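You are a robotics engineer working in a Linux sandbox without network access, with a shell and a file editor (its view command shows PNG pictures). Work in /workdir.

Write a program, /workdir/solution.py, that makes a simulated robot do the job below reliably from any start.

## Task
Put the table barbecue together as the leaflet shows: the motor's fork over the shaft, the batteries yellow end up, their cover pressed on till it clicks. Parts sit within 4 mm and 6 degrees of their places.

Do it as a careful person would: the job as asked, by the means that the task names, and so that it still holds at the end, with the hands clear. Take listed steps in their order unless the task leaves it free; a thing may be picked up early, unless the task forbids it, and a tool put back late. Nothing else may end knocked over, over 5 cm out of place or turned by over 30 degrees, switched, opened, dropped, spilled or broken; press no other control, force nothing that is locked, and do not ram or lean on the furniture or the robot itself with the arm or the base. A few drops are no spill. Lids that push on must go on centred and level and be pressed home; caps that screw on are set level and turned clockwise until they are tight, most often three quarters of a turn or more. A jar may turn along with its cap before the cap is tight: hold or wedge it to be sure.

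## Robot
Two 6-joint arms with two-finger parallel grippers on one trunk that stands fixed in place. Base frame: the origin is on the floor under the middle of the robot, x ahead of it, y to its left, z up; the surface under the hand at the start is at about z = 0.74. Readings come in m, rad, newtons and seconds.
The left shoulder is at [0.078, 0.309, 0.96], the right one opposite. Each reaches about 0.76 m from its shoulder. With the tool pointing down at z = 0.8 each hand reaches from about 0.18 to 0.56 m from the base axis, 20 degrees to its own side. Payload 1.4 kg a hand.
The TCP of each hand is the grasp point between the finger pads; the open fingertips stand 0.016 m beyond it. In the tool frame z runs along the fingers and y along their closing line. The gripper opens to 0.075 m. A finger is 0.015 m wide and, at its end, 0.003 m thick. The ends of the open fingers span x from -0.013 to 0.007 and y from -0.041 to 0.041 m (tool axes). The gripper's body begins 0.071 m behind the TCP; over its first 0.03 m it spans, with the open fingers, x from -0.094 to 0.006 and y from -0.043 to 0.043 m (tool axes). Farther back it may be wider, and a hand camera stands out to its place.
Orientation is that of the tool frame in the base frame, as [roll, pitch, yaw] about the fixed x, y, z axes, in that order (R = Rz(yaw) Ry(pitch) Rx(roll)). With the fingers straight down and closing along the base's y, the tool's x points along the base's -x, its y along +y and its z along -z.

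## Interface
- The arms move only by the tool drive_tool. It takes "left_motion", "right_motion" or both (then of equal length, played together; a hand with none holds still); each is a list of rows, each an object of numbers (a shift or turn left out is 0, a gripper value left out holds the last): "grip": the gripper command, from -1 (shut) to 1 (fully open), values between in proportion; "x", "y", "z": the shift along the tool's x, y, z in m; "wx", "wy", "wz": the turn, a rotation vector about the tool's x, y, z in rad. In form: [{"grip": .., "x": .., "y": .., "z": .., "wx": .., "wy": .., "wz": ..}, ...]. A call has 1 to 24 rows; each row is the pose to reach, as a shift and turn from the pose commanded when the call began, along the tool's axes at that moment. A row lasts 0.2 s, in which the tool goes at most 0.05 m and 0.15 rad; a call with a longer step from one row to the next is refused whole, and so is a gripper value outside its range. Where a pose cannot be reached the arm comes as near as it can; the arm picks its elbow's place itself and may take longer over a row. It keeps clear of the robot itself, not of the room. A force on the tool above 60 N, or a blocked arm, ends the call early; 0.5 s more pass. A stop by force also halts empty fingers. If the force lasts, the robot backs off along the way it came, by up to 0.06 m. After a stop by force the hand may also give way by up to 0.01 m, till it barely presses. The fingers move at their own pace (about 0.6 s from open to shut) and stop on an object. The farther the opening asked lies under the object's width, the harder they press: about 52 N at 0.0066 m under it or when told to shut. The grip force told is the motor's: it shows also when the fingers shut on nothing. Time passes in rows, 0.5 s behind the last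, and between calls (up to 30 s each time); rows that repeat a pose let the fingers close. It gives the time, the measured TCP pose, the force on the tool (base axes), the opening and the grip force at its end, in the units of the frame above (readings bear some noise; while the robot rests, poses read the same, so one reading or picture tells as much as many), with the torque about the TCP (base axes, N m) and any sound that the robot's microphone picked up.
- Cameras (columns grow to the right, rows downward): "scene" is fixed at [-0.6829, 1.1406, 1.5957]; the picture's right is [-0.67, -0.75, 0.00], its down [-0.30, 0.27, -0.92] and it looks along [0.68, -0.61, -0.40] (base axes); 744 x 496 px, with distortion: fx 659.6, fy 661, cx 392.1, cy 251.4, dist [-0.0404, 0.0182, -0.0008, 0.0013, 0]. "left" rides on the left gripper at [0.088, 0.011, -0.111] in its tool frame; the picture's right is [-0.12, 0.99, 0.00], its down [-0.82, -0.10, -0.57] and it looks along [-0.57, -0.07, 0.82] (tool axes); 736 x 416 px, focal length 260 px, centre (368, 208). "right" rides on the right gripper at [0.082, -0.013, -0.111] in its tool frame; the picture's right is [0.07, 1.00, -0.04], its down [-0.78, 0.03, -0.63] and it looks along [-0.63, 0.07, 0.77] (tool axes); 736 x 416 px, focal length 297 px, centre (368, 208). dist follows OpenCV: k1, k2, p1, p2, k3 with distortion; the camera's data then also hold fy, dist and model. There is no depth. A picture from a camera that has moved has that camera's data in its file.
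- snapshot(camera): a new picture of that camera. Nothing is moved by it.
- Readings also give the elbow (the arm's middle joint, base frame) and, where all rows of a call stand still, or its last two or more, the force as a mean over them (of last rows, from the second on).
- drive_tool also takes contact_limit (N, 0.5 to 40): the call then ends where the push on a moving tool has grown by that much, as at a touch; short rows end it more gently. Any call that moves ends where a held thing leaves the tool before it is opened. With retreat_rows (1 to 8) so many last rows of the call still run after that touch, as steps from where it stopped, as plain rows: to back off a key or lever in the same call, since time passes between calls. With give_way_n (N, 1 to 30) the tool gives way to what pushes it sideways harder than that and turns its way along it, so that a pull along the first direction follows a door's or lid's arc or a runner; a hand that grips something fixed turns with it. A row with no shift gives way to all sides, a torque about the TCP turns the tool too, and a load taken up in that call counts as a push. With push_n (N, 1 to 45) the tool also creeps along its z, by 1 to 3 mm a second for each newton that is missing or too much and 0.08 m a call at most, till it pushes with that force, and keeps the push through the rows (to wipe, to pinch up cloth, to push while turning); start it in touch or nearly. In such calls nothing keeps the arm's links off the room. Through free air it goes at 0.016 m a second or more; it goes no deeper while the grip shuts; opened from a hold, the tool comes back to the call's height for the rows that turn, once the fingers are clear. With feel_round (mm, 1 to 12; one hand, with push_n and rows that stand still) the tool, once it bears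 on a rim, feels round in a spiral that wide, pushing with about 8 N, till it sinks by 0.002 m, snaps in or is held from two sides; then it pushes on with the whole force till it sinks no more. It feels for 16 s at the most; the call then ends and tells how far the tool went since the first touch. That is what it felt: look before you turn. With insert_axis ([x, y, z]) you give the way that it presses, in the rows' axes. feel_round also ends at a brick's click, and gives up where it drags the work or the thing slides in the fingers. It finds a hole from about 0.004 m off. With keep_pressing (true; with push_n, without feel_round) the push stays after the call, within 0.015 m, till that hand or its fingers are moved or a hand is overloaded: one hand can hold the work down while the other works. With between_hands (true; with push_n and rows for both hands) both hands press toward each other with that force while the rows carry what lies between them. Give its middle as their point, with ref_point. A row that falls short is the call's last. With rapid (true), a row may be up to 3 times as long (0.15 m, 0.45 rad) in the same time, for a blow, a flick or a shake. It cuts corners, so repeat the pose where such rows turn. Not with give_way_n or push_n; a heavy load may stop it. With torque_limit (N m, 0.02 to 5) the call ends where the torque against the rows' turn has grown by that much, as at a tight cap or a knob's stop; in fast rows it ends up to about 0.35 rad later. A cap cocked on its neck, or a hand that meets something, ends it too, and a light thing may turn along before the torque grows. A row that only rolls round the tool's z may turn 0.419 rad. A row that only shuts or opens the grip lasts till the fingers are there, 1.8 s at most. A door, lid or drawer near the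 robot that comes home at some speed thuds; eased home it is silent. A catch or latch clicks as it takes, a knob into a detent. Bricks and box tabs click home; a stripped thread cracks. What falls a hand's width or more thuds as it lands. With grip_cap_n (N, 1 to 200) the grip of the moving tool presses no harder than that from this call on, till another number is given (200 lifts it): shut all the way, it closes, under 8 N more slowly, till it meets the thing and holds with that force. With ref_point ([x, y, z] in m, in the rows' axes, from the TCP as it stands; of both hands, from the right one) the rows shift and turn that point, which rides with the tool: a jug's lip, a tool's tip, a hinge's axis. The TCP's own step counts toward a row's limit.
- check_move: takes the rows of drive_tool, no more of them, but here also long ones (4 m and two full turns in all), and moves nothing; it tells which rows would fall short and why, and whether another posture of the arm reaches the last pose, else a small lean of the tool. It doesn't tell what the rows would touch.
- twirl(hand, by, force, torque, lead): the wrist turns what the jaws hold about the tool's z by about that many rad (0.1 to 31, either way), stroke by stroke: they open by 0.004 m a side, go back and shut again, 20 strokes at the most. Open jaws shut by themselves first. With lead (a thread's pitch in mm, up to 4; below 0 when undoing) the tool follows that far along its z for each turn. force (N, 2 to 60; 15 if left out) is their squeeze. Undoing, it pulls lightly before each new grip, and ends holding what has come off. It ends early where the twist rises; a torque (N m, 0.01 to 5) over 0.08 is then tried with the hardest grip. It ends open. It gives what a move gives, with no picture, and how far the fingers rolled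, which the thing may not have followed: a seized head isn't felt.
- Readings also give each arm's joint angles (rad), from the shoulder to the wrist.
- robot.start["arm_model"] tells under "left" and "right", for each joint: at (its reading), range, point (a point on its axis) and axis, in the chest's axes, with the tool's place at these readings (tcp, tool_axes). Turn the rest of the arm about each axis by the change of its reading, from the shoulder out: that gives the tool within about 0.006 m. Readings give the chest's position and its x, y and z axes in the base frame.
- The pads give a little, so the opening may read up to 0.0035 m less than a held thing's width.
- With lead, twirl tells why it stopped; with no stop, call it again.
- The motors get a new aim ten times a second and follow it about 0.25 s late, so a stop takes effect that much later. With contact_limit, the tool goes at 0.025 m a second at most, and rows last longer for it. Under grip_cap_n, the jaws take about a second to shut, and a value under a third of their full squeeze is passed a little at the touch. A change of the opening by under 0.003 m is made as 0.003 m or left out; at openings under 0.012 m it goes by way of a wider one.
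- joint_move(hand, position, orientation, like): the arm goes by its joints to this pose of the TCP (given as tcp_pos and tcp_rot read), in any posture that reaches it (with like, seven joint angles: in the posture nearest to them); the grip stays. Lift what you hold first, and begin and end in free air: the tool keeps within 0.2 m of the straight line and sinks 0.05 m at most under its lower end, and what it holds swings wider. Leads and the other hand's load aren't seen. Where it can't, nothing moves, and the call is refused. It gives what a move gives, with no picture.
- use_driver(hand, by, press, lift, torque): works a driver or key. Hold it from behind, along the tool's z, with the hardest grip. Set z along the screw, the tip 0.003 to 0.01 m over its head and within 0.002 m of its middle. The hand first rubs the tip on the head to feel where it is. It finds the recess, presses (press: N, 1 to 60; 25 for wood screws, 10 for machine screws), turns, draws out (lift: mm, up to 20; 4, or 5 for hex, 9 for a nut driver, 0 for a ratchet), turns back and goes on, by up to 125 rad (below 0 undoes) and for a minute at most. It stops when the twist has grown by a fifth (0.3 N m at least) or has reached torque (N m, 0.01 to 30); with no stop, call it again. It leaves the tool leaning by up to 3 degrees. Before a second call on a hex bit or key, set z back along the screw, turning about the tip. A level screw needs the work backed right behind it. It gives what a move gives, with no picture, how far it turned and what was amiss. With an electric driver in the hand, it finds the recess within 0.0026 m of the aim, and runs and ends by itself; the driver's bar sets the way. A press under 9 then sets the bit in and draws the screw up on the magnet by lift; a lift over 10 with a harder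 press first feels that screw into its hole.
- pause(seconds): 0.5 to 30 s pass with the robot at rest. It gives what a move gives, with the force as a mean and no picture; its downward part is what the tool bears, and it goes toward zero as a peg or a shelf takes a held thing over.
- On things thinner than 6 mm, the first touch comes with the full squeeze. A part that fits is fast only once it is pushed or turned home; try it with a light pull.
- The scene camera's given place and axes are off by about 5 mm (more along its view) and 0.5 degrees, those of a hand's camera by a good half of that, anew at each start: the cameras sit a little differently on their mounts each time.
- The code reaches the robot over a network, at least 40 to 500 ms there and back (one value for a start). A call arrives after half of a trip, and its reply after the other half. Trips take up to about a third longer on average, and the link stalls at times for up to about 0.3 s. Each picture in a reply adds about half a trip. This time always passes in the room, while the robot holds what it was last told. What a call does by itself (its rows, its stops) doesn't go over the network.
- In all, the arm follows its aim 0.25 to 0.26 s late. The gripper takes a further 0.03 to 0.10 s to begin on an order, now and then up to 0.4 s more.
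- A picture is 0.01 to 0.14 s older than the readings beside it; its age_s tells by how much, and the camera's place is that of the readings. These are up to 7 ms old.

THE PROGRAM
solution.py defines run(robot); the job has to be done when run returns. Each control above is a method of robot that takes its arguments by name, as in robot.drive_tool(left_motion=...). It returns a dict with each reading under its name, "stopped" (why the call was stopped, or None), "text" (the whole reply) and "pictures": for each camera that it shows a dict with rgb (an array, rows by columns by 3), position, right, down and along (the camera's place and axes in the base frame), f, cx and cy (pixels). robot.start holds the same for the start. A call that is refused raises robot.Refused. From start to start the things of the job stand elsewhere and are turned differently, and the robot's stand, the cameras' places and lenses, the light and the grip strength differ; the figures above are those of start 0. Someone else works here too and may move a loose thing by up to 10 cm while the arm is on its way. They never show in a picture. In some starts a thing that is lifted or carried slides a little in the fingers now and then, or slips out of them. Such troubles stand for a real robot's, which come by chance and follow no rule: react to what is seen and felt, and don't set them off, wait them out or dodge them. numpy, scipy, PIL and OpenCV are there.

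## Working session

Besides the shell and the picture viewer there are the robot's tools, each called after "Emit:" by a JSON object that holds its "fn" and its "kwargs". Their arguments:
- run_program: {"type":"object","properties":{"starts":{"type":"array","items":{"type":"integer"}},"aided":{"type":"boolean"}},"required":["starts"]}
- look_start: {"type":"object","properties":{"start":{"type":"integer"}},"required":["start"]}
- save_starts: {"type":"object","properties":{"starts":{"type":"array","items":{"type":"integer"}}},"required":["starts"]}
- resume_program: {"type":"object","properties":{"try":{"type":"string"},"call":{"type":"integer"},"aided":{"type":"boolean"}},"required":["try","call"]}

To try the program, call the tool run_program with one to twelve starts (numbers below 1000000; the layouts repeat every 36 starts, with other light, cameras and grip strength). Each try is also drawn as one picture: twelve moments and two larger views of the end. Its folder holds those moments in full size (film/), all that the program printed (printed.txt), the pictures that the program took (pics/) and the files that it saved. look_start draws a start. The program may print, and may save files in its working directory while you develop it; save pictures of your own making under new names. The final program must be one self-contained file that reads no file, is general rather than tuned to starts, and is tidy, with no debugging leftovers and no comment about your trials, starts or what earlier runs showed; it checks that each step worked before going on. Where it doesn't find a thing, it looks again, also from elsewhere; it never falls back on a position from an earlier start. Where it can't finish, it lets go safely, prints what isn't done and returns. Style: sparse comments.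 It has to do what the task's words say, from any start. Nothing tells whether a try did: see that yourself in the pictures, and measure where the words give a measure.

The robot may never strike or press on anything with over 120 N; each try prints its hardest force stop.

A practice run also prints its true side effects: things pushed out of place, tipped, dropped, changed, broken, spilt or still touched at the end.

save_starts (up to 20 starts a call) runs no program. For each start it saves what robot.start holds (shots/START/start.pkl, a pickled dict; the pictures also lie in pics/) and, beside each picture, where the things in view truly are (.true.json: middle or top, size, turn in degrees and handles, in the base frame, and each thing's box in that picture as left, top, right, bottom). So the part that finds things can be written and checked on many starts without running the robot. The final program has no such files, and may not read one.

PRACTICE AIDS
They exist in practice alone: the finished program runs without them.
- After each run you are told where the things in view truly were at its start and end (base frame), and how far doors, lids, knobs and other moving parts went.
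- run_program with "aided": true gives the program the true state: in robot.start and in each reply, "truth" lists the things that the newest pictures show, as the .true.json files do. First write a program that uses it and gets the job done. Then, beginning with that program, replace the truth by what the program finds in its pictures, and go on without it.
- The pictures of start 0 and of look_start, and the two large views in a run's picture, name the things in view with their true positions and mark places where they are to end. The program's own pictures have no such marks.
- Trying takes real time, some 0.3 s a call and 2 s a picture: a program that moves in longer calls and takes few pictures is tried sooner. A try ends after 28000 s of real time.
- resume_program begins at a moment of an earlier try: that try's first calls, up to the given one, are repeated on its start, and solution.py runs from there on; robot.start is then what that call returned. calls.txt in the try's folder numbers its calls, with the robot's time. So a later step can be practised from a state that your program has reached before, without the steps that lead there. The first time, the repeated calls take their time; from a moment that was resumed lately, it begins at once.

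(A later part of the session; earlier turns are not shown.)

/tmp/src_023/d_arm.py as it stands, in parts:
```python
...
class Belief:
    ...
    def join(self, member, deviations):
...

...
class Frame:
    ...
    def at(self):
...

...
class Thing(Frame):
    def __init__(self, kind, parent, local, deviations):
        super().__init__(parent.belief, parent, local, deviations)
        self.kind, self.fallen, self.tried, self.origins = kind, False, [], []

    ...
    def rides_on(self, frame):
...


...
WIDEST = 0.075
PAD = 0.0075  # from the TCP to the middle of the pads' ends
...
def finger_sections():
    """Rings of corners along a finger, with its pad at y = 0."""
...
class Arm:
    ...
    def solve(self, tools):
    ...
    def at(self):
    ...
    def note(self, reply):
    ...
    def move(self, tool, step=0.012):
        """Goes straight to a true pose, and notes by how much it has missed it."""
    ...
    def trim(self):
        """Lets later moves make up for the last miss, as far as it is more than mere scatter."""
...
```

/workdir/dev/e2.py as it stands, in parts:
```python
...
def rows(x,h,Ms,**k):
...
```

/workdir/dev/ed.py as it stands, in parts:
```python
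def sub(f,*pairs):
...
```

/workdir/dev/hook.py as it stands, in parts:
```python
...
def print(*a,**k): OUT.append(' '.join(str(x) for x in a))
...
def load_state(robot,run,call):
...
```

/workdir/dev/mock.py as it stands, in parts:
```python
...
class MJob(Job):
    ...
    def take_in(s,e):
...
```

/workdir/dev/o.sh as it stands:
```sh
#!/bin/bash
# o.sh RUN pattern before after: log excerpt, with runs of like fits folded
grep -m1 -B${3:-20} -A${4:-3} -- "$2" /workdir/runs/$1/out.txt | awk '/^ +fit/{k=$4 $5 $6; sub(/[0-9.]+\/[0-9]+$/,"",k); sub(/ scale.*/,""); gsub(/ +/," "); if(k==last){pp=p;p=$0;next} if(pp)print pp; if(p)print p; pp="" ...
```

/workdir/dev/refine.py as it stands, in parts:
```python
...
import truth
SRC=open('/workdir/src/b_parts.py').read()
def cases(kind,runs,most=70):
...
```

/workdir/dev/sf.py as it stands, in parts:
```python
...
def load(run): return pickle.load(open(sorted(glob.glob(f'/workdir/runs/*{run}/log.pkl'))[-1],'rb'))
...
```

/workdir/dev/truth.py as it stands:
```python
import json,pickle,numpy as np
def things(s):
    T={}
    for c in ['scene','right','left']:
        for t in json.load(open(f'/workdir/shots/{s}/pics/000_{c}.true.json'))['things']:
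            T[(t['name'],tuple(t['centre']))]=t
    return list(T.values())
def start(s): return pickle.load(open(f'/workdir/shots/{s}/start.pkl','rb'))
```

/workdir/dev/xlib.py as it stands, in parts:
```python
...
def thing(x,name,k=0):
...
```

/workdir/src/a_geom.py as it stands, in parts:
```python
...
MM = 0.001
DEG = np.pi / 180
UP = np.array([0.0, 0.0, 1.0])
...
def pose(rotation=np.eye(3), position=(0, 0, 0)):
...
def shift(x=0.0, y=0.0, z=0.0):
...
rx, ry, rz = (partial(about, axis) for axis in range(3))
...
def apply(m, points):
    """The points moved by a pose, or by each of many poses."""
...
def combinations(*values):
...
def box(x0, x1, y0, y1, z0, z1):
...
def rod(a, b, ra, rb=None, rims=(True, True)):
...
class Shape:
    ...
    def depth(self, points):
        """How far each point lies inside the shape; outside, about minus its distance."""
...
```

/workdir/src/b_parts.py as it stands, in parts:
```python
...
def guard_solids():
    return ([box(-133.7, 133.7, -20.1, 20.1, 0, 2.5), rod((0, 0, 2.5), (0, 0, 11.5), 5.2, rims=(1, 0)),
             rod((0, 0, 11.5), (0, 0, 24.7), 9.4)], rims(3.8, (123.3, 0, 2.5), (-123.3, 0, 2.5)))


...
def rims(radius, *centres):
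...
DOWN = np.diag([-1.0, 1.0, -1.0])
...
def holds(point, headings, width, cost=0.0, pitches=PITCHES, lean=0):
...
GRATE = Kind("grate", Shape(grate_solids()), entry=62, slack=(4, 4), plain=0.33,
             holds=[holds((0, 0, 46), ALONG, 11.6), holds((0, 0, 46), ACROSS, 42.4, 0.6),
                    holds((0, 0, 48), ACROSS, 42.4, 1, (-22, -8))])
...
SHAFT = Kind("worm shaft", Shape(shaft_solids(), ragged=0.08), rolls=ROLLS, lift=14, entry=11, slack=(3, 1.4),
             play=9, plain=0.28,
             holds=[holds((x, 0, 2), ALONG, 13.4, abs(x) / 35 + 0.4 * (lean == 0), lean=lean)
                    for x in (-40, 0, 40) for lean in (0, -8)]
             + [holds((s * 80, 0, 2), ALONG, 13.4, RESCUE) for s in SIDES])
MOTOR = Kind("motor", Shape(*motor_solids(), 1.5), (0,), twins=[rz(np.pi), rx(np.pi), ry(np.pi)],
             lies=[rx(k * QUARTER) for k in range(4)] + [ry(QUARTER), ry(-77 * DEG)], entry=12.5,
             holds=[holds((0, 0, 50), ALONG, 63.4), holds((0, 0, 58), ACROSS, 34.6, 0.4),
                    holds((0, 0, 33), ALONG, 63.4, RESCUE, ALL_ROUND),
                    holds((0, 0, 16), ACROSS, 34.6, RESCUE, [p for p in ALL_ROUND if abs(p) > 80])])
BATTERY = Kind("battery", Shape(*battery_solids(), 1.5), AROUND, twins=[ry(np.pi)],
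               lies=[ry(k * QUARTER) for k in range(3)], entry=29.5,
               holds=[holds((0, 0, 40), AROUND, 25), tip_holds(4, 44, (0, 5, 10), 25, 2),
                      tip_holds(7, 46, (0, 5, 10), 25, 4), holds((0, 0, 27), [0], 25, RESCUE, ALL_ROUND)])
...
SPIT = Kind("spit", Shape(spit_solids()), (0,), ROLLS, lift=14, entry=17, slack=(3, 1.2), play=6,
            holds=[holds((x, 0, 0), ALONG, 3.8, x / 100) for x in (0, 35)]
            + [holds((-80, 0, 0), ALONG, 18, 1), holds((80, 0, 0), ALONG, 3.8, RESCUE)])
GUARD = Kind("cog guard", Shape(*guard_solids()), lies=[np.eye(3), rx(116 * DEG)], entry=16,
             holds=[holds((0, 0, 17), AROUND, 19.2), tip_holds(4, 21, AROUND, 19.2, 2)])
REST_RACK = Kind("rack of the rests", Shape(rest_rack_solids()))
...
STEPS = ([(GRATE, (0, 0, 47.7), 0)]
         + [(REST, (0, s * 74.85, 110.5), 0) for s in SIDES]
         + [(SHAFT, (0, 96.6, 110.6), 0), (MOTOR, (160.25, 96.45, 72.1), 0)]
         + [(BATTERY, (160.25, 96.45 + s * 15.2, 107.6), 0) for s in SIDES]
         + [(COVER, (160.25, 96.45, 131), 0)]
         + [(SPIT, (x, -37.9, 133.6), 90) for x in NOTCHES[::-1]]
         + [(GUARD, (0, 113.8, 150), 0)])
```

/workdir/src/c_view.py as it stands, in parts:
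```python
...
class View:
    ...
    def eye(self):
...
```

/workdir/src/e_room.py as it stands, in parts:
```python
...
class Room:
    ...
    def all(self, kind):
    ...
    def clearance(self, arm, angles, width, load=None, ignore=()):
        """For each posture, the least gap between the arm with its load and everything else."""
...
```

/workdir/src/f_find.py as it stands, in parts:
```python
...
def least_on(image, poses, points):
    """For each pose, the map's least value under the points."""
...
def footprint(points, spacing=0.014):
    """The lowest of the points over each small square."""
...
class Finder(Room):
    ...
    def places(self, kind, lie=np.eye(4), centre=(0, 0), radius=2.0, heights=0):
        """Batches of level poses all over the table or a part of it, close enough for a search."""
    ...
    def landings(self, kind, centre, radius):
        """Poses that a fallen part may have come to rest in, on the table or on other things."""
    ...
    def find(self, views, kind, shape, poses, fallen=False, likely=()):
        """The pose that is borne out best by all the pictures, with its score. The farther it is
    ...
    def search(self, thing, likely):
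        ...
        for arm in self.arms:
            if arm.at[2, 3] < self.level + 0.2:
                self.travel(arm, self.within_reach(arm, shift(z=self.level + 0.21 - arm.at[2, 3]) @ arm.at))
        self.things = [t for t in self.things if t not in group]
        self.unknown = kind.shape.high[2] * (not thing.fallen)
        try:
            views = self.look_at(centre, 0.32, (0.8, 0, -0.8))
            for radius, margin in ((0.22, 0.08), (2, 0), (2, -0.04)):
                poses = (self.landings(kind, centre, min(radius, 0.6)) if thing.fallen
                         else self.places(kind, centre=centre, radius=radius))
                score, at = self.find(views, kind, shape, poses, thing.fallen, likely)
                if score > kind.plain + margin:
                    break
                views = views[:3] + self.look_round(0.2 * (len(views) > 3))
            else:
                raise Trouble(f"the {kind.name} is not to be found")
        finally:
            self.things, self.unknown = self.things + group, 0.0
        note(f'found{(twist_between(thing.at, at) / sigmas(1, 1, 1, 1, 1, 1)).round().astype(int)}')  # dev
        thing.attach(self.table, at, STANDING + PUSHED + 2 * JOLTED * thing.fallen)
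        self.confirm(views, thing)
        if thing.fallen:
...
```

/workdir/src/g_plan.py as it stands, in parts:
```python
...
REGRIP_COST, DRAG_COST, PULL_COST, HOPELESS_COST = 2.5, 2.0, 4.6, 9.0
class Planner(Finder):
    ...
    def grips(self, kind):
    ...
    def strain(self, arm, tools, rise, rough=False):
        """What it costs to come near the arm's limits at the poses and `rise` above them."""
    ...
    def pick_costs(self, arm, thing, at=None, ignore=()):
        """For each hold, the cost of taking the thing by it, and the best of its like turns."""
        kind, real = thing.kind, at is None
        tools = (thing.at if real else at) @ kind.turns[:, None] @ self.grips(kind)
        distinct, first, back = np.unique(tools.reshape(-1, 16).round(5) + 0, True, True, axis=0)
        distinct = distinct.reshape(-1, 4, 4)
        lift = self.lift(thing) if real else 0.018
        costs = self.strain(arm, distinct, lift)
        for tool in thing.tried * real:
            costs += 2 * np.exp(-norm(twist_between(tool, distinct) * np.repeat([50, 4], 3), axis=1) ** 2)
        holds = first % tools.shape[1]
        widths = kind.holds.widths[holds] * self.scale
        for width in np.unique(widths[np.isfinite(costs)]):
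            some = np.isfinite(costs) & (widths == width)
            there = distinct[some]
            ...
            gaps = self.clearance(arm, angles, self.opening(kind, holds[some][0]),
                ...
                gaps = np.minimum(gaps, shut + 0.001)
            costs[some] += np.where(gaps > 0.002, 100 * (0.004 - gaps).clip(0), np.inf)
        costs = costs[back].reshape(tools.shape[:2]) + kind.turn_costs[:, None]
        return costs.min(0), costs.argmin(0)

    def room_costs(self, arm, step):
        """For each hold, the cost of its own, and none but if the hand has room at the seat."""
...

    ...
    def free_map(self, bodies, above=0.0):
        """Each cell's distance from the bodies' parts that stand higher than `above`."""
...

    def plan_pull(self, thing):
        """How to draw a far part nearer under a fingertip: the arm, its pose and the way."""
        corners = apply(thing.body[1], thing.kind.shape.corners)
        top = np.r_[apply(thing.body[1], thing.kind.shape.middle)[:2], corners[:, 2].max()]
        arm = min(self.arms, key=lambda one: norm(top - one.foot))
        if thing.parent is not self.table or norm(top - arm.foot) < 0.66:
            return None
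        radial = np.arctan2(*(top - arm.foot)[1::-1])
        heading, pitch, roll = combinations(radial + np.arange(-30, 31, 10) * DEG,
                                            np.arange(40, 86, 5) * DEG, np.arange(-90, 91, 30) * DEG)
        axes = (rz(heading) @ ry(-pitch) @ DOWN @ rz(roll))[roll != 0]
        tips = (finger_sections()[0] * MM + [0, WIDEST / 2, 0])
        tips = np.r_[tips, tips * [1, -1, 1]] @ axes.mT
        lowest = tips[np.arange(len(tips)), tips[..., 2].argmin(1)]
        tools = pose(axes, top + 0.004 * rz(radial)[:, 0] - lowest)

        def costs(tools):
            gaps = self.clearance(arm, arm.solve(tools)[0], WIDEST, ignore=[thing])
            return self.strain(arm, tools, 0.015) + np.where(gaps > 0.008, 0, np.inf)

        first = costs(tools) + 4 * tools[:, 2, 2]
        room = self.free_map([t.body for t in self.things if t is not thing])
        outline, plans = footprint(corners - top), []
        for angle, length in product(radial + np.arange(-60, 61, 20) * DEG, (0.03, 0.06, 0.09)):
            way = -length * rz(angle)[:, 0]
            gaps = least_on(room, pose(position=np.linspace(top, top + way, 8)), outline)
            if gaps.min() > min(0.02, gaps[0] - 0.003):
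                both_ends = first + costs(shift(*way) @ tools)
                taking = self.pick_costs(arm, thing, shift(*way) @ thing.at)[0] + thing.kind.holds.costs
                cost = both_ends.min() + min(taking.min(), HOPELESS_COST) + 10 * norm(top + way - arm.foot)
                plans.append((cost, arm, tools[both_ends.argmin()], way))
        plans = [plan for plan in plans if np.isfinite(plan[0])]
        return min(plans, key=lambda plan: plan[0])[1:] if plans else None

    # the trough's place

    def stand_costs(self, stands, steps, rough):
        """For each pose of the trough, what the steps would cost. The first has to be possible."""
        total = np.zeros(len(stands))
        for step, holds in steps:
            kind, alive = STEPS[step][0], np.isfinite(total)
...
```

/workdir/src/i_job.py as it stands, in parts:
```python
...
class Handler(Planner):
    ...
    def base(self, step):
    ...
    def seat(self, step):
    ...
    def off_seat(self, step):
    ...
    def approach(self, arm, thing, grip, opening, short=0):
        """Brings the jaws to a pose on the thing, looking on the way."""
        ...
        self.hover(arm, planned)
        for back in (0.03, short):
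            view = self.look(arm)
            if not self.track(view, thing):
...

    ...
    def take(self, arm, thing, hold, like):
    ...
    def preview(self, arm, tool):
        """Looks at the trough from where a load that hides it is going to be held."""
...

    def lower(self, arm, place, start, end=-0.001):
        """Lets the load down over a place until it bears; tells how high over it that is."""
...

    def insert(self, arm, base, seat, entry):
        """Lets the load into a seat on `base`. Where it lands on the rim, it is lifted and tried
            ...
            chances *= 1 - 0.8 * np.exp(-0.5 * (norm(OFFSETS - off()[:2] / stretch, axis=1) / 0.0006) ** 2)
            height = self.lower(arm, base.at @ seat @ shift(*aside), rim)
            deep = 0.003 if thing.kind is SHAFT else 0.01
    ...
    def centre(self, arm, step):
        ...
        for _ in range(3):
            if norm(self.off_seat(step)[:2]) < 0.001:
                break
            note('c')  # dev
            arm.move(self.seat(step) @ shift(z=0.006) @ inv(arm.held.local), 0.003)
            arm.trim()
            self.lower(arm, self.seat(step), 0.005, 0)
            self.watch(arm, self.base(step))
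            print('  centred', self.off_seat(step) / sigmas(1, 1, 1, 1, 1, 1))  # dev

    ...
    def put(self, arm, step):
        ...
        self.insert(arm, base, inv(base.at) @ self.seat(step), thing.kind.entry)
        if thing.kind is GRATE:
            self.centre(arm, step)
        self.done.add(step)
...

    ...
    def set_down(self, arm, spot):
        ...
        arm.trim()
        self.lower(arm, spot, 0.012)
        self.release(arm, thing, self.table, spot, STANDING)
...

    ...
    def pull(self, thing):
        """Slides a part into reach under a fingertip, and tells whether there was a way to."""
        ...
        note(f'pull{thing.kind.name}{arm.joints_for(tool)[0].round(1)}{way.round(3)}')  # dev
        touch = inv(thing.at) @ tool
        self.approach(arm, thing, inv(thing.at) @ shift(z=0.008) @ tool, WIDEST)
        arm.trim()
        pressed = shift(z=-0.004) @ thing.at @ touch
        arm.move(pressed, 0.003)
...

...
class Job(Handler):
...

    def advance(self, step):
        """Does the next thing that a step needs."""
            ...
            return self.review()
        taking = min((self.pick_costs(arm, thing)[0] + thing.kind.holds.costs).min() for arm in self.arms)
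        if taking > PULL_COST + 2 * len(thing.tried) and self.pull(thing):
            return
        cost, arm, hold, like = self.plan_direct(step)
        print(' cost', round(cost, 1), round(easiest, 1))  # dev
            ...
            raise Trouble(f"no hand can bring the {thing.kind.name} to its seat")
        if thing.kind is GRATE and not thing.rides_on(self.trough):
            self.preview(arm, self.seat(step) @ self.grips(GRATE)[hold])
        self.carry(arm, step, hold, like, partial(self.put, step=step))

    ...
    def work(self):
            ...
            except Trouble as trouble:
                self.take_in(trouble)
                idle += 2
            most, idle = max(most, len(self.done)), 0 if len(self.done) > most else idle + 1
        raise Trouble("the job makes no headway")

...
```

```bash
cd /workdir && python - <<'E'
import sys; sys.path.insert(0,'dev')
from ed import sub
sub('src/b_parts.py',
'''    return ([box(-133.7, 133.7, -20.1, 20.1, 0, 2.5), rod((0, 0, 2.5), (0, 0, 11.5), 5.2, rims=(1, 0)),
             rod((0, 0, 11.5), (0, 0, 24.7), 9.4)], rims(3.8, (123.3, 0, 2.5), (-123.3, 0, 2.5)))''',
'''    knob = [rod((0, 0, 2.8), (0, 0, 11.2), 5.2, rims=(1, 0)),
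            rod((0, 0, 11.2), (0, 0, 23.2), 9.4, rims=(1, 0)),
            rod((0, 0, 23.2), (0, 0, 24.6), 9.4, 8, rims=(0, 1))]
    return [box(-133.7, 133.7, -20.1, 20.1, 0, 2.5)] + knob, rims(3.8, (123.3, 0, 2.5), (-123.3, 0, 2.5))''',
'''lies=[np.eye(3), rx(116 * DEG)], entry=16,
''','''lies=[np.eye(3), rx(116 * DEG)], entry=16, slack=(3.4, 2),
''',
'(SHAFT, (0, 96.6, 110.6), 0)','(SHAFT, (0.8, 96.6, 110.6), 0)',
'(SPIT, (x, -37.9, 133.6), 90)','(SPIT, (x, -38.7, 133.6), 90)',
'(GUARD, (0, 113.8, 150), 0)','(GUARD, (0, 113.8, 150.6), 0)')
sub('src/i_job.py',
'def lower(self, arm, place, start, end=-0.001):','def lower(self, arm, place, start, end):',
'self.lower(arm, base.at @ seat @ shift(*aside), rim)','self.lower(arm, base.at @ seat @ shift(*aside), rim, 0)',
'self.lower(arm, spot, 0.012)','self.lower(arm, spot, 0.012, -0.001)',
'''            if norm(self.off_seat(step)[:2]) < 0.001:
                break
            note('c')  # dev
            arm.move(self.seat(step) @ shift(z=0.006) @ inv(arm.held.local), 0.003)
            arm.trim()
            self.lower(arm, self.seat(step), 0.005, 0)
''','''            *aside, height = self.off_seat(step)[:3]
            if norm(aside * (arm.held.kind.slack > 0.002)) < 0.001:
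                break
            note('c')  # dev
            arm.move(self.seat(step) @ shift(z=0.006) @ inv(arm.held.local), 0.003)
            arm.trim()
            self.lower(arm, self.seat(step), 0.005, np.clip(height, 0, 0.002))
''',
'''        if thing.kind is GRATE:
            self.centre''','''        if thing.kind in (GRATE, SHAFT, SPIT):
            self.centre''')
E
cat > /tmp/pk.py <<'E'
import sys,os,pickle,cv2,glob
sys.path.insert(0,'/workdir'); import solution; from solution import *
P=builtins.print
run=sys.argv[1]; S=pickle.load(open(f'/workdir/runs/{run}/states.pkl','rb'))
call=max(k for k in S if k<=int(sys.argv[2])); job=load_state(None,run,call)
self=job; arm=job.arms[1]
P('level',job.level,'mount',arm.mount[:3,3])
for t in job.all(eval(sys.argv[3])):
    k=t.kind; c,l=job.pick_costs(arm,t); c=c+k.holds.costs
    P(t.at[:3,3].round(3)*1000,'r',norm((t.at[:3,3]-arm.foot)[:2]),'best',c.min(),k.holds.rows[c.argmin()])
    rad=np.arctan2(*(t.at[:3,3]-arm.foot)[1::-1])
    for p in range(48,70,2):
        ax=rz(rad)@ry(-p*DEG)@DOWN; tool=pose(ax,t.at[:3,3]+[0,0,float(sys.argv[4])*MM]-PAD*ax[:,2])
        a,sp=arm.solve(tool); P(' ',p,'spare',round(sp,3),'gap',round(job.clearance(arm,a,.053)*1000,1),a)
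E
grep -m3 "NOTE pull" runs/024_start43/out.txt; python /tmp/pk.py 024_start43 $(grep -m1 "NOTE pull" runs/024_start43/out.txt | awk '{print $NF}') BATTERY 40
```

```text
NOTE pullbattery[-0.2  1.2 -0.5 -1.7 -0.3 -1.8][-0.08  0.04 -0.  ] 255
level 0.7387715905743558 mount [ 0.08 -0.   -0.11]
[ 744. -419.  739.] r 0.6941057885412709 best 4.87288006709225 [-3.98 -0.35 44.    5.   64.   25.    2.    0.  ]
  48 spare -0.074 gap 10.7 [-0.17  1.54 -1.33 -1.03  0.02  0.06]
  50 spare -0.026 gap 6.4 [-0.17  1.55 -1.33 -1.08  0.02  0.06]
  52 spare 0.019 gap 1.3 [-0.17  1.46 -1.13 -1.23  0.02  0.06]
  54 spare 0.062 gap -3.8 [-0.17  1.39 -0.96 -1.36  0.02  0.06]
  56 spare 0.104 gap -9.0 [-0.17  1.35 -0.85 -1.46  0.02  0.06]
  58 spare 0.144 gap -14.2 [-0.17  1.32 -0.76 -1.55  0.02  0.06]
  60 spare 0.182 gap -19.4 [-0.17  1.3  -0.69 -1.64  0.02  0.06]
  62 spare 0.218 gap -24.6 [-0.17  1.29 -0.63 -1.72  0.02  0.06]
  64 spare 0.251 gap -29.7 [-0.17  1.28 -0.58 -1.8   0.02  0.06]
  66 spare 0.282 gap -29.7 [-0.17  1.27 -0.54 -1.87  0.02  0.06]
  68 spare 0.31 gap -24.6 [-0.17  1.27 -0.5  -1.94  0.02  0.06]
[ 722. -475.  739.] r 0.6847537197776649 best 2.3397131708540684 [ 0.  0. 40.  0. 60. 25.  0.  0.]
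  48 spare -0.007 gap 9.7 [-0.26  1.54 -1.33 -1.03  0.02  0.06]
  50 spare 0.039 gap 9.3 [-0.26  1.4  -1.04 -1.23  0.02  0.06]
  52 spare 0.084 gap 4.6 [-0.26  1.35 -0.9  -1.34  0.02  0.06]
  54 spare 0.128 gap 0.3 [-0.26  1.31 -0.8  -1.44  0.02  0.06]
  56 spare 0.17 gap -3.3 [-0.26  1.28 -0.71 -1.53  0.02  0.06]
  58 spare 0.211 gap -5.7 [-0.26  1.26 -0.64 -1.62  0.02  0.06]
  60 spare 0.249 gap -6.1 [-0.26  1.25 -0.58 -1.7   0.01  0.06]
  62 spare 0.284 gap -5.9 [-0.26  1.24 -0.53 -1.77  0.01  0.06]
  64 spare 0.318 gap -5.5 [-0.26  1.23 -0.49 -1.85  0.01  0.06]
  66 spare 0.348 gap -5.9 [-0.26  1.23 -0.44 -1.92  0.01  0.06]
  68 spare 0.376 gap -11.1 [-0.26  1.23 -0.41 -1.99  0.01  0.06]
```

```bash
cd /workdir && cat > /tmp/far.py <<'E'
import json,glob,numpy as np
for s in range(36):
    T={}
    for f in glob.glob(f'shots/{s}/pics/*.true.json'):
        t=json.load(open(f)); t=t['things'] if isinstance(t,dict) else t
        for x in t: T[x['name'],tuple(x['centre'])]=x
    o=[]
    for (n,c),x in T.items():
        if n.split()[-1] not in 'battery cover motor guard grate shaft rest spit'.split(): continue
        d=np.array([c[0]-.06,abs(c[1])-.3]); r=np.hypot(*d)
        if r>.64: o.append(f"{n.split()[-1]} {r*1000:.0f}/{(x['yaw']-np.degrees(np.arctan2(d[1]*np.sign(c[1]),d[0]))+90)%180-90:.0f}")
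    if o: print(s,'; '.join(o))
E
python /tmp/far.py; for r in 49 51; do grep "NOTE" runs/024_start$r/out.txt | awk '/cover/{p=1} /spit:/{p=0} p' | cut -c6- | tr '\n' ';'; echo; python dev/tr.py 024_start$r cover 0 600 | awk '{print $1,$3,$4,$5,$6,$7}' | head -24 | tr '\n' ';'; echo; done
```

```text
1 battery 672/-56
3 battery 682/4
4 cover 735/37
5 battery 648/75
6 cover 693/40
7 battery 688/-43; battery 697/63
8 battery 652/-60
11 battery 647/73
13 cover 696/19
15 battery 643/50; cover 658/-13
17 cover 656/12
18 cover 718/47
19 cover 646/78
20 battery 715/69
21 guard 708/79
22 cover 673/76
23 battery 677/-45
24 battery 666/-24; cover 660/-68
26 cover 674/-62
27 guard 733/5; cover 721/-6
29 battery 743/-55
30 guard 662/79
31 battery 696/-68
33 guard 649/31; cover 645/76
pullbattery cover[ 0.   1.2 -0.6 -1.6  0.3  1.8][-0.09 -0.   -0.  ] 340;slid0 353;aside 353;cover:r30@52 353;[the battery cover was not gripped well #362] 362;aside 362;cover:r92@54 362;[the battery cover is not where it should be #365] 365;found[ 42  35   0   0   0 -37] 373;pullbattery cover[ 0.1  1.3 -0.5 -2.1  0.4  1.7][-0.09 -0.01 -0.  ] 373;slid0 386;pullbattery cover[ 0.1  1.3 -0.6 -1.8  0.3  1.7][-0.09 -0.01 -0.  ] 386;slid0 398;pullbattery cover[ 0.1  1.3 -0.5 -1.9  0.3  1.7][-0.09 -0.01 -0.  ] 398;slid0 410;pullbattery cover[ 0.1  1.2 -0.5 -1.9 -0.3 -1.7][-0.09 -0.01 -0.  ] 410;slid0 423;aside 423;cover:r91@52 423;[the battery cover was not gripped well #432] 432;aside 432;cover:r91@52 432;[the battery cover is not where it should be #435] 435;found[  21  -33    0    0    0 -156] 443;aside 443;cover:r92@54 443;cover:r14@10 466;press6! 503;
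0 [0.756, -0.289, 0.758] 20.0 t0;348 [0.75, -0.289, 0.758] 21.0 t0;358 [0.77, -0.284, 0.758] 2.0 t0;359 [0.791, -0.256, 0.758] -15.0 t0;381 [0.781, -0.257, 0.758] -20.0 t0;393 [0.777, -0.257, 0.758] -18.0 t0;405 [0.77, -0.257, 0.758] -17.0 t0;418 [0.755, -0.258, 0.758] -23.0 t0;428 [0.767, -0.261, 0.758] -13.0 t0;429 [0.775, -0.291, 0.758] 2.0 t0;450 [0.776, -0.291, 0.758] 1.0 t0;452 [0.773, -0.291, 0.771] 1.0 t1;453 [0.774, -0.291, 0.775] 1.0 t1;454 [0.542, -0.152, 0.778] -1.0 t1;455 [0.535, -0.155, 0.774] -1.0 t0;457 [0.536, -0.155, 0.769] -1.0 t1;458 [0.535, -0.155, 0.764] -1.0 t0;459 [0.536, -0.155, 0.761] -1.0 t1;460 [0.537, -0.155, 0.758] -1.0 t1;461 [0.537, -0.155, 0.758] -1.0 t0;473 [0.538, -0.155, 0.758] -1.0 t0;475 [0.537, -0.155, 0.772] -1.0 t0;476 [0.318, -0.106, 0.942] 20.0 t1;478 [0.317, -0.106, 0.933] 20.0 t1;
pullbattery cover[-0.   1.1 -0.4 -1.6 -0.3 -1.8][-0.09  0.   -0.  ] 378;aside 391;cover:r27@30 391;[the battery cover was not gripped well #400] 400;aside 400;cover:r29@47 400;[the battery cover is not where it should be #403] 403;found[  11  -57    0    0    0 -175] 411;aside 411;cover:r28@40 411;cover:r13@0 432;slid3 443;press28! 471;
0 [0.718, -0.325, 0.751] -15.0 t0;386 [0.633, -0.321, 0.751] -17.0 t0;387 [0.631, -0.321, 0.751] -18.0 t0;396 [0.654, -0.334, 0.759] -17.0 t15;397 [0.663, -0.351, 0.751] -14.0 t0;398 [0.656, -0.377, 0.75] -13.0 t0;399 [0.642, -0.378, 0.751] -12.0 t0;418 [0.642, -0.377, 0.751] -12.0 t0;420 [0.642, -0.377, 0.765] -12.0 t0;421 [0.535, -0.376, 0.766] -1.0 t0;423 [0.535, -0.375, 0.761] -1.0 t0;424 [0.535, -0.376, 0.758] -1.0 t0;425 [0.535, -0.376, 0.754] -1.0 t0;426 [0.535, -0.376, 0.751] -1.0 t0;427 [0.535, -0.375, 0.751] 0.0 t0;438 [0.536, -0.376, 0.751] 0.0 t0;440 [0.535, -0.376, 0.766] 0.0 t0;441 [0.253, -0.143, 0.934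] 4.0 t4;443 [0.252, -0.143, 0.927] 4.0 t2;445 [0.253, -0.143, 0.922] 4.0 t2;446 [0.253, -0.143, 0.919] 4.0 t2;447 [0.252, -0.143, 0.913] 4.0 t2;448 [0.252, -0.143, 0.909] 4.0 t2;449 [0.252, -0.143, 0.905] 4.0 t2;
```

```bash
cd /workdir && bash dev/o.sh 024_start51 "not gripped well" 42 6 | tail -32; python dev/tr.py 024_start51 cover 380 400
```

```text
 fit 1571 pic 377 trough 0.50/4056 d [ 1.5 -1.4 0. -0.2 -0. -0.3]
 fit 1572 pic 377 trough 0.53/4064 d [ 1.7 -1.4 0.1 -0. -0.1 -0.3]
 fit 1573 pic 377 motor 0.69/465 d [ 0.4 -0.6 -0.5 0.2 -0.2 0.1]
 fit 1574 pic 377 motor 0.70/470 d [ 0.5 -0.9 -0.4 0.3 -0.2 0.1]
 slide [56. 64. 65.]
 fit 1580 pic 377 battery 0.71/114 d [-0.6 -0.5 -1.2 0.7 -0.5 0. ]
 end battery [True] [ 0.2 -0.2 -0.6 -0.2 0.1 0. ]
STATE 377
NOTE pullbattery cover[-0. 1.1 -0.4 -1.6 -0.3 -1.8][-0.09 0. -0. ] 378
 fit 1581 pic 380 battery cover 0.80/521 d [-3.4 -3.2 -1.5 0.1 -0.1 0.1]
 fit 1582 pic 380 battery cover 0.81/520 d [-3.4 -3.3 -1.6 0.1 -0.1 0.1]
 fit 1583 pic 383 battery cover 0.79/562 d [-0.5 -1. -0.6 -0. -0.1 -0.1]
 fit 1584 pic 383 battery cover 0.80/561 d [-0.5 -1.1 -0.6 -0. -0.1 -0.1]
 pressed [ 3.62 -1.03 5.82 -0.24 -1.42 -0.11] [1.6 0.9 2.2]
 pulled [ 6.18 -0.36 5.99 -0.12 -2.21 -0.08] [ 2.9 -0.1 -0.3]
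 slide [299. 300. 300. 19. 20. -12. -28. -18. -21.]
 fit 1594 pic 390 battery cover 0.80/541 d [ 3. 1.5 -1. 0.1 -0.2 -2. ]
 fit 1595 pic 390 battery cover 0.80/541 d [ 3. 1.4 -1. 0.1 -0.2 -2. ]
STATE 390
 cost 3.6 0.0
NOTE aside 391
NOTE cover:r27@30 391
 fit 1596 pic 392 battery cover 0.83/463 d [ 0.9 1.3 -0.5 -0.2 -0.6 0.1]
 fit 1597 pic 392 battery cover 0.83/462 d [ 1. 1.3 -0.5 -0.1 -0.6 0.2]
 fit 1598 pic 395 battery cover 0.81/518 d [ 0. -1.5 -0.1 -0.1 -0.6 0.1]
 fit 1599 pic 395 battery cover 0.81/517 d [ 0.1 -1.6 -0.2 -0.1 -0.6 0. ]
 width 0.0 miss [10.04 -7.27 13.98 -2.5 -2.36 -0.38]
NOTE [the battery cover was not gripped well #400] 400
STATE 399
 cost 5.2 0.0
NOTE aside 400
NOTE cover:r29@47 400
380 cover [0.718, -0.325, 0.751] -15.0 t0 [0.736, 0.765] 
386 cover [0.633, -0.321, 0.751] -17.0 t0 [0.736, 0.765] 
387 cover [0.631, -0.321, 0.751] -18.0 t0 [0.736, 0.765] 
396 cover [0.654, -0.334, 0.759] -17.0 t15 [0.736, 0.783] 
397 cover [0.663, -0.351, 0.751] -14.0 t0 [0.736, 0.765] 
398 cover [0.656, -0.377, 0.75] -13.0 t0 [0.736, 0.765] 
399 cover [0.642, -0.378, 0.751] -12.0 t0 [0.736, 0.765] 
```

```bash
cd /workdir && grep "fit.* pic 35[4-9] batt\|fit.* pic 42[4-9] batt" runs/024_start49/out.txt | cut -c1-90; python - <<'E'
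import sys; sys.path.insert(0,'/workdir/dev')
from sf import *
D=load('024_start51')
for i in range(391,400):
    n,k,r=D['log'][i]; print(i,n,r.get('right_tcp_pos'),r.get('right_tcp_rot'),r.get('right_gripper_width'),r.get('right_contact_force'))
E
python dev/sf.py 024_start51 2 0.84 p392 p395 @024_start49 p357 p427
```

```text
     fit 1402 pic 354 battery cover 0.80/432 d [ 0.3 -0.3  0.5 -0.2  0.4 -0.1] scale 1.021
     fit 1403 pic 354 battery cover 0.80/432 d [ 0.4 -0.4  0.5 -0.2  0.4 -0.4] scale 1.021
     fit 1404 pic 357 battery cover 0.83/493 d [-0.4  3.   0.1 -0.2  0.2 -0.2] scale 1.021
     fit 1405 pic 357 battery cover 0.85/491 d [-0.1  3.4  0.  -0.1  0.1 -0. ] scale 1.021
     fit 1472 pic 424 battery cover 0.72/400 d [-0.2  0.9  0.9 -0.   0.1  0.2] scale 1.021
     fit 1473 pic 424 battery cover 0.75/401 d [-0.7  1.2  1.1  0.1  0.3  0.5] scale 1.021
     fit 1474 pic 427 battery cover 0.84/455 d [-1.  -2.6  0.5  0.1  0.6  0.2] scale 1.021
     fit 1475 pic 427 battery cover 0.85/454 d [-0.8 -2.8  0.5  0.   0.6  0.3] scale 1.021
391 drive_tool [0.6007, -0.313, 0.8137] [-3.095, 0.518, 2.895] 0.065 [-3.2, 0.0, 0.5]
392 snapshot None None None None
393 drive_tool [0.6006, -0.3126, 0.8134] [-3.095, 0.518, 2.895] 0.0749 [-2.9, -0.3, -0.2]
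394 drive_tool [0.6151, -0.3137, 0.7885] [-3.095, 0.517, 2.894] 0.0749 [-4.3, 0.3, 0.4]
395 snapshot None None None None
396 drive_tool [0.64, -0.3274, 0.7758] [-3.059, 0.571, 2.911] 0.0749 [-4.1, -0.4, 11.0]
397 drive_tool [0.6511, -0.3236, 0.7784] [-3.103, 0.618, 2.899] 0.0 [2.9, 0.2, 9.9]
398 drive_tool [0.6532, -0.3186, 0.7791] [-3.124, 0.618, 2.896] 0.0746 [-3.6, 2.9, 10.5]
399 drive_tool [0.6364, -0.3149, 0.8014] [-3.124, 0.614, 2.902] 0.0749 [5.4, -0.4, -1.1]
```

View /workdir/view/a.png

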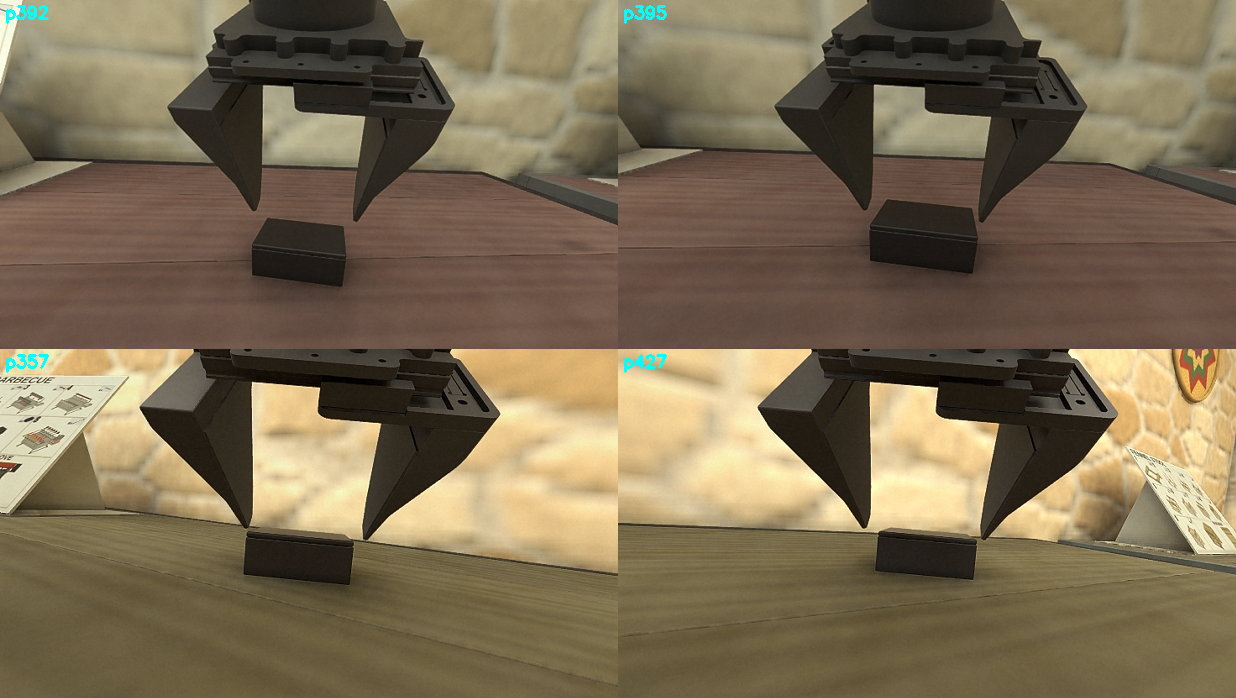

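```bash
cd /workdir && ls -d runs/*start{29,65,101,20,27,63,4,40,18,54,6,42,21,31}; for r in $(ls -d runs/*start{29,65,101,20,27,63,40,54,42} 2>/dev/null| sort | tail -14); do echo "$r: $(grep -h NOTE $r/out.txt 2>/dev/null | grep -v "NOTE spit\|NOTE rest\|NOTE x\|NOTE c \|NOTE ?\|shaft\|drag" | cut -c6- | sed 's/\[[-0-9 .]*\]\[/[/; s/ [0-9]*$//;s/is not where it should be/LOST/' | tr '\n' ';' | cut -c1-420)"; done
```

```text
runs/006_start20
runs/007_start20
runs/020_start27
runs/020_start29
runs/020_start4
runs/021_start27
runs/022_start18
runs/022_start27
runs/022_start6
runs/023_start42
runs/023_start54
runs/024_start40
runs/024_start42
runs/024_start54
runs/006_start20: 
runs/007_start20: 
runs/020_start27: S31;pullbattery cover[-0.03  0.05 -0.  ];slid12.0;pullcog guard[-0.09 -0.01 -0.  ];
runs/020_start29: S31;pullbattery[-0.09  0.01 -0.  ];
runs/021_start27: 
runs/022_start27: grate:l3@10;aside;motor:l2@0;[the grate does not sit well #119];grate:l13@0;motor:l2@0;battery:l16@30;battery:r68@0;pullbattery cover[-0.07  0.05 -0.  ];slid12.0;pullbattery cover[-0.07  0.06 -0.  ];slid12.0;pullbattery cover[-0.07  0.06 -0.  ];slid12.0;pullbattery cover[-0.07  0.06 -0.  ];slid12.0;pullbattery cover[-0.07  0.05 -0.  ];slid12.0;pullbattery cover[-0.07  0.05 -0.  ];slid12.0;pullbattery cover[-0.07  0.0
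runs/023_start42: grate:l28@40;grate:l14@10;slid4;found[ 113 -163 -123    8    2  -46];
runs/023_start54: 
runs/024_start40: grate:r9@56;slid3;aside;motor:r13@0;grate:r15@20;slid6;slid1;motor:r13@0;battery:r72@40;battery:r57@0;pullbattery cover[-0.09 -0.   -0.  ];pullbattery cover[-0.09 -0.   -0.  ];slid0;aside;cover:r91@52;cover:r3@10;press22!;guard:r103@20;
runs/024_start42: grate:l28@40;grate:l14@10;[the grate LOST #116];[the left arm was stopped #117];found[ 1 -2 48 -1  0  0];motor:r39@40;battery:r104@30;battery:r167@0;pullbattery cover[-0.09  0.   -0.  ];cover:r18@47;press34!;guard:r233@0;
runs/024_start54: grate:l6@40;grate:l14@10;aside;motor:r34@-15;motor:l13@0;battery:r115@30;[the battery has moved #323];battery:r116@40;battery:r193@40;[the battery LOST #355];found[  13   54    0    0    0 -130];battery:r206@52;pullbattery cover[-0.08 -0.03 -0.  ];cover:r19@52;press28!;guard:r138@40;ls: cannot access 'runs/*start65': No such file or directory
ls: cannot access 'runs/*start101': No such file or directory
ls: cannot access 'runs/*start63': No such file or directory
ls: cannot access 'runs/*start21': No such file or directory
ls: cannot access 'runs/*start31': No such file or directory
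```

```bash
cd /workdir && python - <<'E'
import sys; sys.path.insert(0,'dev')
from ed import sub
sub('src/g_plan.py',
('    def plan_pull(self, thing):','    # the trough\'s place'),
'''    def plan_pull(self, thing):
        """How to draw a far part nearer under a fingertip, which is best hooked over its far
        edge: the arm, its pose and the way."""
        shape, placement = thing.body
        corners = apply(placement, shape.corners)
        top = np.r_[apply(placement, shape.middle)[:2], corners[:, 2].max()]
        arm = min(self.arms, key=lambda one: norm(top - one.foot))
        if thing.parent is not self.table or norm(top - arm.foot) < 0.57:
            return None
        radial = np.arctan2(*(top - arm.foot)[1::-1])
        line = top + np.outer(np.arange(60) * MM, rz(radial)[:, 0])
        edge = (shape.depth(apply(inv(placement), line[:50] - 0.002 * UP)) > 0).sum()
        heading, pitch, roll, out = combinations(radial + np.arange(-30, 31, 10) * DEG, np.arange(30, 81, 5) * DEG,
                                                 np.array([-90, -60, -30, 30, 60, 90]) * DEG, (4, edge + 8))
        axes = rz(heading) @ ry(-pitch) @ DOWN @ rz(roll)
        tips = finger_sections()[0] * MM + [0, WIDEST / 2, 0]
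        tips = np.r_[tips, tips * [1, -1, 1]] @ axes.mT
        low = tips[..., 2:] < tips[..., 2:].min(1, keepdims=True) + MM
        tools = pose(axes, line[out.astype(int)] - (tips * low).sum(1) / low.sum(1))

        def costs(tools):
            gaps = self.clearance(arm, arm.solve(tools)[0], WIDEST, ignore=[thing])
            return self.strain(arm, shift(z=-0.006) @ tools, 0.02) + np.where(gaps > 0.009, 0, np.inf)

        first = costs(tools) + 4 * tools[:, 2, 2] + 4 * (out < edge)
        tools, first = tools[np.isfinite(first)], first[np.isfinite(first)]
        room = self.free_map([t.body for t in self.things if t is not thing])
        outline, plans = footprint(corners - top), []
        for angle, length in product(radial + np.arange(-60, 61, 20) * DEG, (0.03, 0.06, 0.1, 0.15)):
            way = -length * rz(angle)[:, 0]
            gaps = least_on(room, pose(position=np.linspace(top, top + way, 12)), outline)
            if len(tools) and gaps.min() > min(0.02, gaps[0] - 0.003):
                both_ends = first + costs(shift(*way) @ tools) + 0 * costs(shift(*way / 2) @ tools)
                taking = self.pick_costs(arm, thing, shift(*way) @ thing.at)[0] + thing.kind.holds.costs
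                cost = both_ends.min() + min(taking.min(), HOPELESS_COST) + 10 * norm(top + way - arm.foot)
                plans.append((cost + 6 * length, arm, tools[both_ends.argmin()], way))
        plans = [plan for plan in plans if np.isfinite(plan[0])]
        return min(plans, key=lambda plan: plan[0])[1:] if plans else None

'''.replace("costs(shift(*way) @ tools) + 0 * costs(shift(*way / 2) @ tools)","np.maximum(costs(shift(*way) @ tools), costs(shift(*way / 2) @ tools))"),
'''            costs[some] += np.where(gaps > 0.002, 100 * (0.004 - gaps).clip(0), np.inf)
''','''            tight = 500 * max(0, width + 0.009 - WIDEST)
            costs[some] += tight + np.where(gaps > 0.002, 100 * (0.004 - gaps).clip(0), np.inf)
''')
sub('src/i_job.py',
'''        for back in (0.03, short):
''','''        for back in [0.03] * (3 if opening > WIDEST else 1) + [short]:
''',
'pressed = shift(z=-0.004) @ thing.at @ touch','pressed = shift(z=-0.006) @ thing.at @ touch',
'''        touch = inv(thing.at) @ tool
        self.approach(arm, thing, inv(thing.at) @ shift(z=0.008)''','''        touch, thing.pulls = inv(thing.at) @ tool, thing.pulls + 1
        self.approach(arm, thing, inv(thing.at) @ shift(z=0.008)''',
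'''        taking = min((self.pick_costs(arm, thing)[0] + thing.kind.holds.costs).min() for arm in self.arms)
        if taking > PULL_COST + 2 * len(thing.tried) and self.pull(thing):
            return
''','''        if thing.kind is BATTERY:
            self.take_easiest(step)
            thing = self.parts[step]
        topples = thing.kind in (BATTERY, MOTOR) and thing.at[2, 2] > 0.9
        if self.taking(thing) > (HOPELESS_COST + 2 if topples else PULL_COST) + thing.pulls and self.pull(thing):
            return
''',
'''    def advance(self, step):''','''    def take_easiest(self, step):
        """Gives a step that one of the like parts which is easiest to take."""
        open_steps = [k for k in range(len(STEPS)) if STEPS[k][0] is STEPS[step][0] and k not in self.done]
        other = min(open_steps, key=lambda k: self.taking(self.parts[k]) + 0.5 * (k != step))
        self.parts[step], self.parts[other] = self.parts[other], self.parts[step]

    def advance(self, step):''',
'''        if thing.kind is GRATE and not thing.rides_on(self.trough):
            self.preview(arm, self.seat(step) @ self.grips(GRATE)[hold])''','''        if thing.kind in (GRATE, GUARD) and not thing.rides_on(self.trough):
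            self.preview(arm, self.seat(step) @ self.grips(thing.kind)[hold])''',
'''                self.take_in(trouble)
                idle += 2
''','''                idle += 10 if self.missing and not isinstance(trouble, Lost) else 2
                self.take_in(trouble)
''')
sub('src/g_plan.py','''    def room_costs(self, arm, step):''','''    def taking(self, thing):
        return min((self.pick_costs(arm, thing)[0] + thing.kind.holds.costs).min() for arm in self.arms)

    def room_costs(self, arm, step):''')
sub('src/d_arm.py','self.kind, self.fallen, self.tried, self.origins = kind, False, [], []','self.kind, self.fallen, self.pulls, self.tried, self.origins = kind, False, 0, [], []')
sub('src/f_find.py',
'''                poses = (self.landings(kind, centre, min(radius, 0.6)) if thing.fallen
                         else self.places(kind, centre=centre, radius=radius))
                score, at = self.find(views, kind, shape, poses, thing.fallen, likely)
                if score > kind.plain + margin:
                    break
''','''                finds = []
                for fallen in {thing.fallen, thing.fallen or len(kind.lies) > 1}:
                    poses = (self.landings(kind, centre, min(radius, 0.6)) if fallen
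                             else self.places(kind, centre=centre, radius=radius))
                    finds.append((*self.find(views, kind, shape, poses, fallen, likely), fallen))
                score, at, fallen = max(finds, key=lambda found: found[0] - 0.1 * found[2])
                if score > kind.plain + margin:
                    thing.fallen = fallen
                    break
''')
E
python dev/build.py hook r0; python dev/tr.py 024_start43 battery 250 300 | head; cat dev/mock.py | head -70; cat dev/r0.py
```

```text
2632 lines
250 battery [0.726, -0.472, 0.761] -57.0 t0 [0.736, 0.785]  | battery [0.747, -0.416, 0.761] 53.0 t0 [0.736, 0.785] 
263 battery [0.727, -0.406, 0.749] 61.0 t90 [0.734, 0.764] 
# kinematic mock: runs the planning of the whole job on true layouts. mock.py 0,1,2 [seed for displaced things]
import re,sys,time,glob,pickle,builtins,traceback,os
os.environ['OMP_NUM_THREADS']=os.environ['OPENBLAS_NUM_THREADS']='1'
sys.path.insert(0,'/workdir/dev')
import truth
for f in sorted(glob.glob('/workdir/src/*.py'))+['/workdir/dev/hook.py']:
    exec(compile(''.join(l if '# build: drop' not in l else '\n' for l in open(f)),f,'exec'))
LEAF=pickle.load(open('/workdir/dev/leaf.pkl','rb'))
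class Mock:
    class Refused(Exception): pass
    def __init__(s,n): s.start=truth.start(n); s.r={k:v for k,v in s.start.items() if k!='pictures'}; s.r.update(stopped=None,text=''); s.rows=0; s.gap=1; s.gw=0
    def put(s,side,M): s.r[side+'_tcp_pos']=M[:3,3].tolist(); s.r[side+'_tcp_rot']=Rotation.from_matrix(M[:3,:3]).as_euler('xyz').tolist()
    def drive_tool(s,**k):
        for arm in s.job.arms:
            side=arm.side; rows=k.get(side+'_motion')
            if not rows: continue
            M=pose(Rotation.from_euler('xyz',s.r[side+'_tcp_rot']).as_matrix(),s.r[side+'_tcp_pos'])
            P=M@nudged(np.eye(4),np.array([[0]*6]+[[r[c] for c in('x','y','z','wx','wy','wz')] for r in rows],float)); d=twist_between(P[:-1],P[1:])
            assert norm(d[:,:3],axis=1).max()<.05 and norm(d[:,3:],axis=1).max()<.15,d
            sp=arm.joints_for(P)[1].min()
            if sp<0: EV.append(f'REACH{sp:.2f}')
            s.put(side,P[-1]); s.rows+=len(rows)+3
            if 'grip' in rows[0]: s.r[side+'_gripper_width']=max(s.gw,(rows[0]['grip']+1)/2*.075)
        return dict(s.r,heard='click')
    def joint_move(s,**k): return dict(s.r)
EV=[]
class MJob(Job):
    def look(s,arm=None): return None
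    def track(s,v,t): return True
    def mind_twins(s,v,t): pass
    def mind_slide(s,*a): pass
    def mind_jolt(s,*a): pass
    def observe(s,*a): return True
    def take_stock(s): pass
    def take_in(s,e):
        EV.append(f'<{e}>'); super().take_in(e); s.bad=getattr(s,'bad',0)+1
        if s.bad>2: raise Trouble('')
    def grasp(s,arm,t,h):
        s.robot.gw=t.kind.holds.widths[h]*s.scale
        EV.append(f"{t.kind.name.split()[-1][:2]}{arm.side[0].upper()}{round(np.degrees(np.arccos(-(t.at[:3,:3]@t.kind.holds.axes[h])[2,2].clip(-1,1))))}"+'*'*int(t.kind.holds.rows[h,6]>1.1))
        super().grasp(arm,t,h); s.robot.gw=0
    def set_down(s,*a,**k): super().set_down(*a,**k); EV[-1]='('+EV[-1]+')'
    def drag(s,p):
        r=super().drag(p); t=s.trough.at; EV[-1]=f'[{EV[-1]} {t[0,3]:.2f},{t[1,3]:.2f},{yaw_of(t)/DEG:.0f}]'
        if 0 in s.done: s.parts[0].local=s.seat_on_trough(0)@shift(.003,.002)
        return r
def setup(n):
    m=Mock(n); job=m.job=MJob(m); T={'leaflet':LEAF[n%36]}
    for t in truth.things(n): T.setdefault(t['name'].split()[-1],[]).append(t)
    from_truth(job,T); assign(job); return job
def displace(job,t,rng):
    o=footprint(t.kind.shape.probes*job.scale); fm=job.free_map([x.body for x in job.things if not x.rides_on(t)])
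    for _ in range(200):
        a=rng.uniform(0,6.28); d=rng.uniform(.05,.1); M=shift(d*np.cos(a),d*np.sin(a))@t.at@pose(rz(rng.uniform(-.3,.3)))
        if least_on(fm,M[None],o)[0]>.01 and M[0,3]>.22: t.local=inv(job.table.at)@M; return
if __name__=='__main__':
    V=os.environ.get('V')
    if not V: say=print
    for n in (range(36) if sys.argv[1]=='all' else range(0,36,2) if sys.argv[1]=='even' else range(1,36,2) if sys.argv[1]=='odd' else map(int,sys.argv[1].split(','))):
        t0=time.time(); EV.clear()
        try:
            job=setup(n); step=0
            if len(sys.argv)>2: displace(job,job.trough,np.random.default_rng([n,int(sys.argv[2])])); job.mark_table()
            job.work()
        except Trouble as e: EV.append(f'FAIL {e}')
        except Exception: EV.append(traceback.format_exc()[-600:])
        builtins.print(n,f'{time.time()-t0:.0f}s',re.sub(r'(sp[LR]\d+ ){6}','SP ',' '.join(EV)),flush=True)
_run=run
def run(robot):
    try: _run(Tap(robot)); NOTES.append(OUT[-1])
    except Exception: say(traceback.format_exc()[-700:])
    finish()
```

```bash
cd /workdir && sed -i "s/^    def set_down(s,\*a,\*\*k): super/    def pull(s,t):\n        a=t.at; r=super().pull(t); EV.append(f'pull{norm(t.at[:3,3]-a[:3,3])*100:.0f}' if r else 'nopull'); return r\n&/" dev/mock.py && (timeout 570 python dev/mock.py 4,7,13,15,20,29 > /tmp/m1 2>&1 & timeout 570 python dev/mock.py 6,18,21,27,31,17 > /tmp/m2 2>&1; wait; cat /tmp/m1 /tmp/m2)
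```

```text
4 200s grR52 [trR47 0.66,-0.09,-81] [trR40 0.63,0.01,-135] [trL40 0.38,0.01,-171] grL10 reR10 reR30 shR8 moR0 baR0 baR40 pull15 coR47 SP guR10
7 95s grR30 [trR0 0.39,-0.09,-102] grR0 reR10 reR0 shR21 moR0 baR60 (baR60) baR10 coR20 SP guR20
13 126s [trR60 0.58,0.04,-48] grL40 [trL30 0.42,0.01,-165] grL20 reR10 reR30 shR13 moR0 baR0 baR30 pull15 coR15 SP guR10
15 97s grR30 [trR20 0.40,-0.05,-175] grR10 reR10 reR20 shR8 moR0 baR0 baR47 pull15 coR0 SP guR0
6 91s grL40 [trL20 0.43,0.06,-166] grL10 reR20 reR40 shR13 moR40 baR0 baR40 pull10 coR47 SP guR20
18 245s grL40 (moL0) [trL10 0.49,0.15,-133] [trL0 0.47,0.09,-169] grL20 reR30 reR56 shR21 moL0 baR40 baR30 pull15 coR40 SP guR30
21 92s grL30 [trL20 0.36,0.05,-173] grL0 reR10 reR30 shR8 moR10 baR20 baR40 coR40 SP pull15 guR30
```

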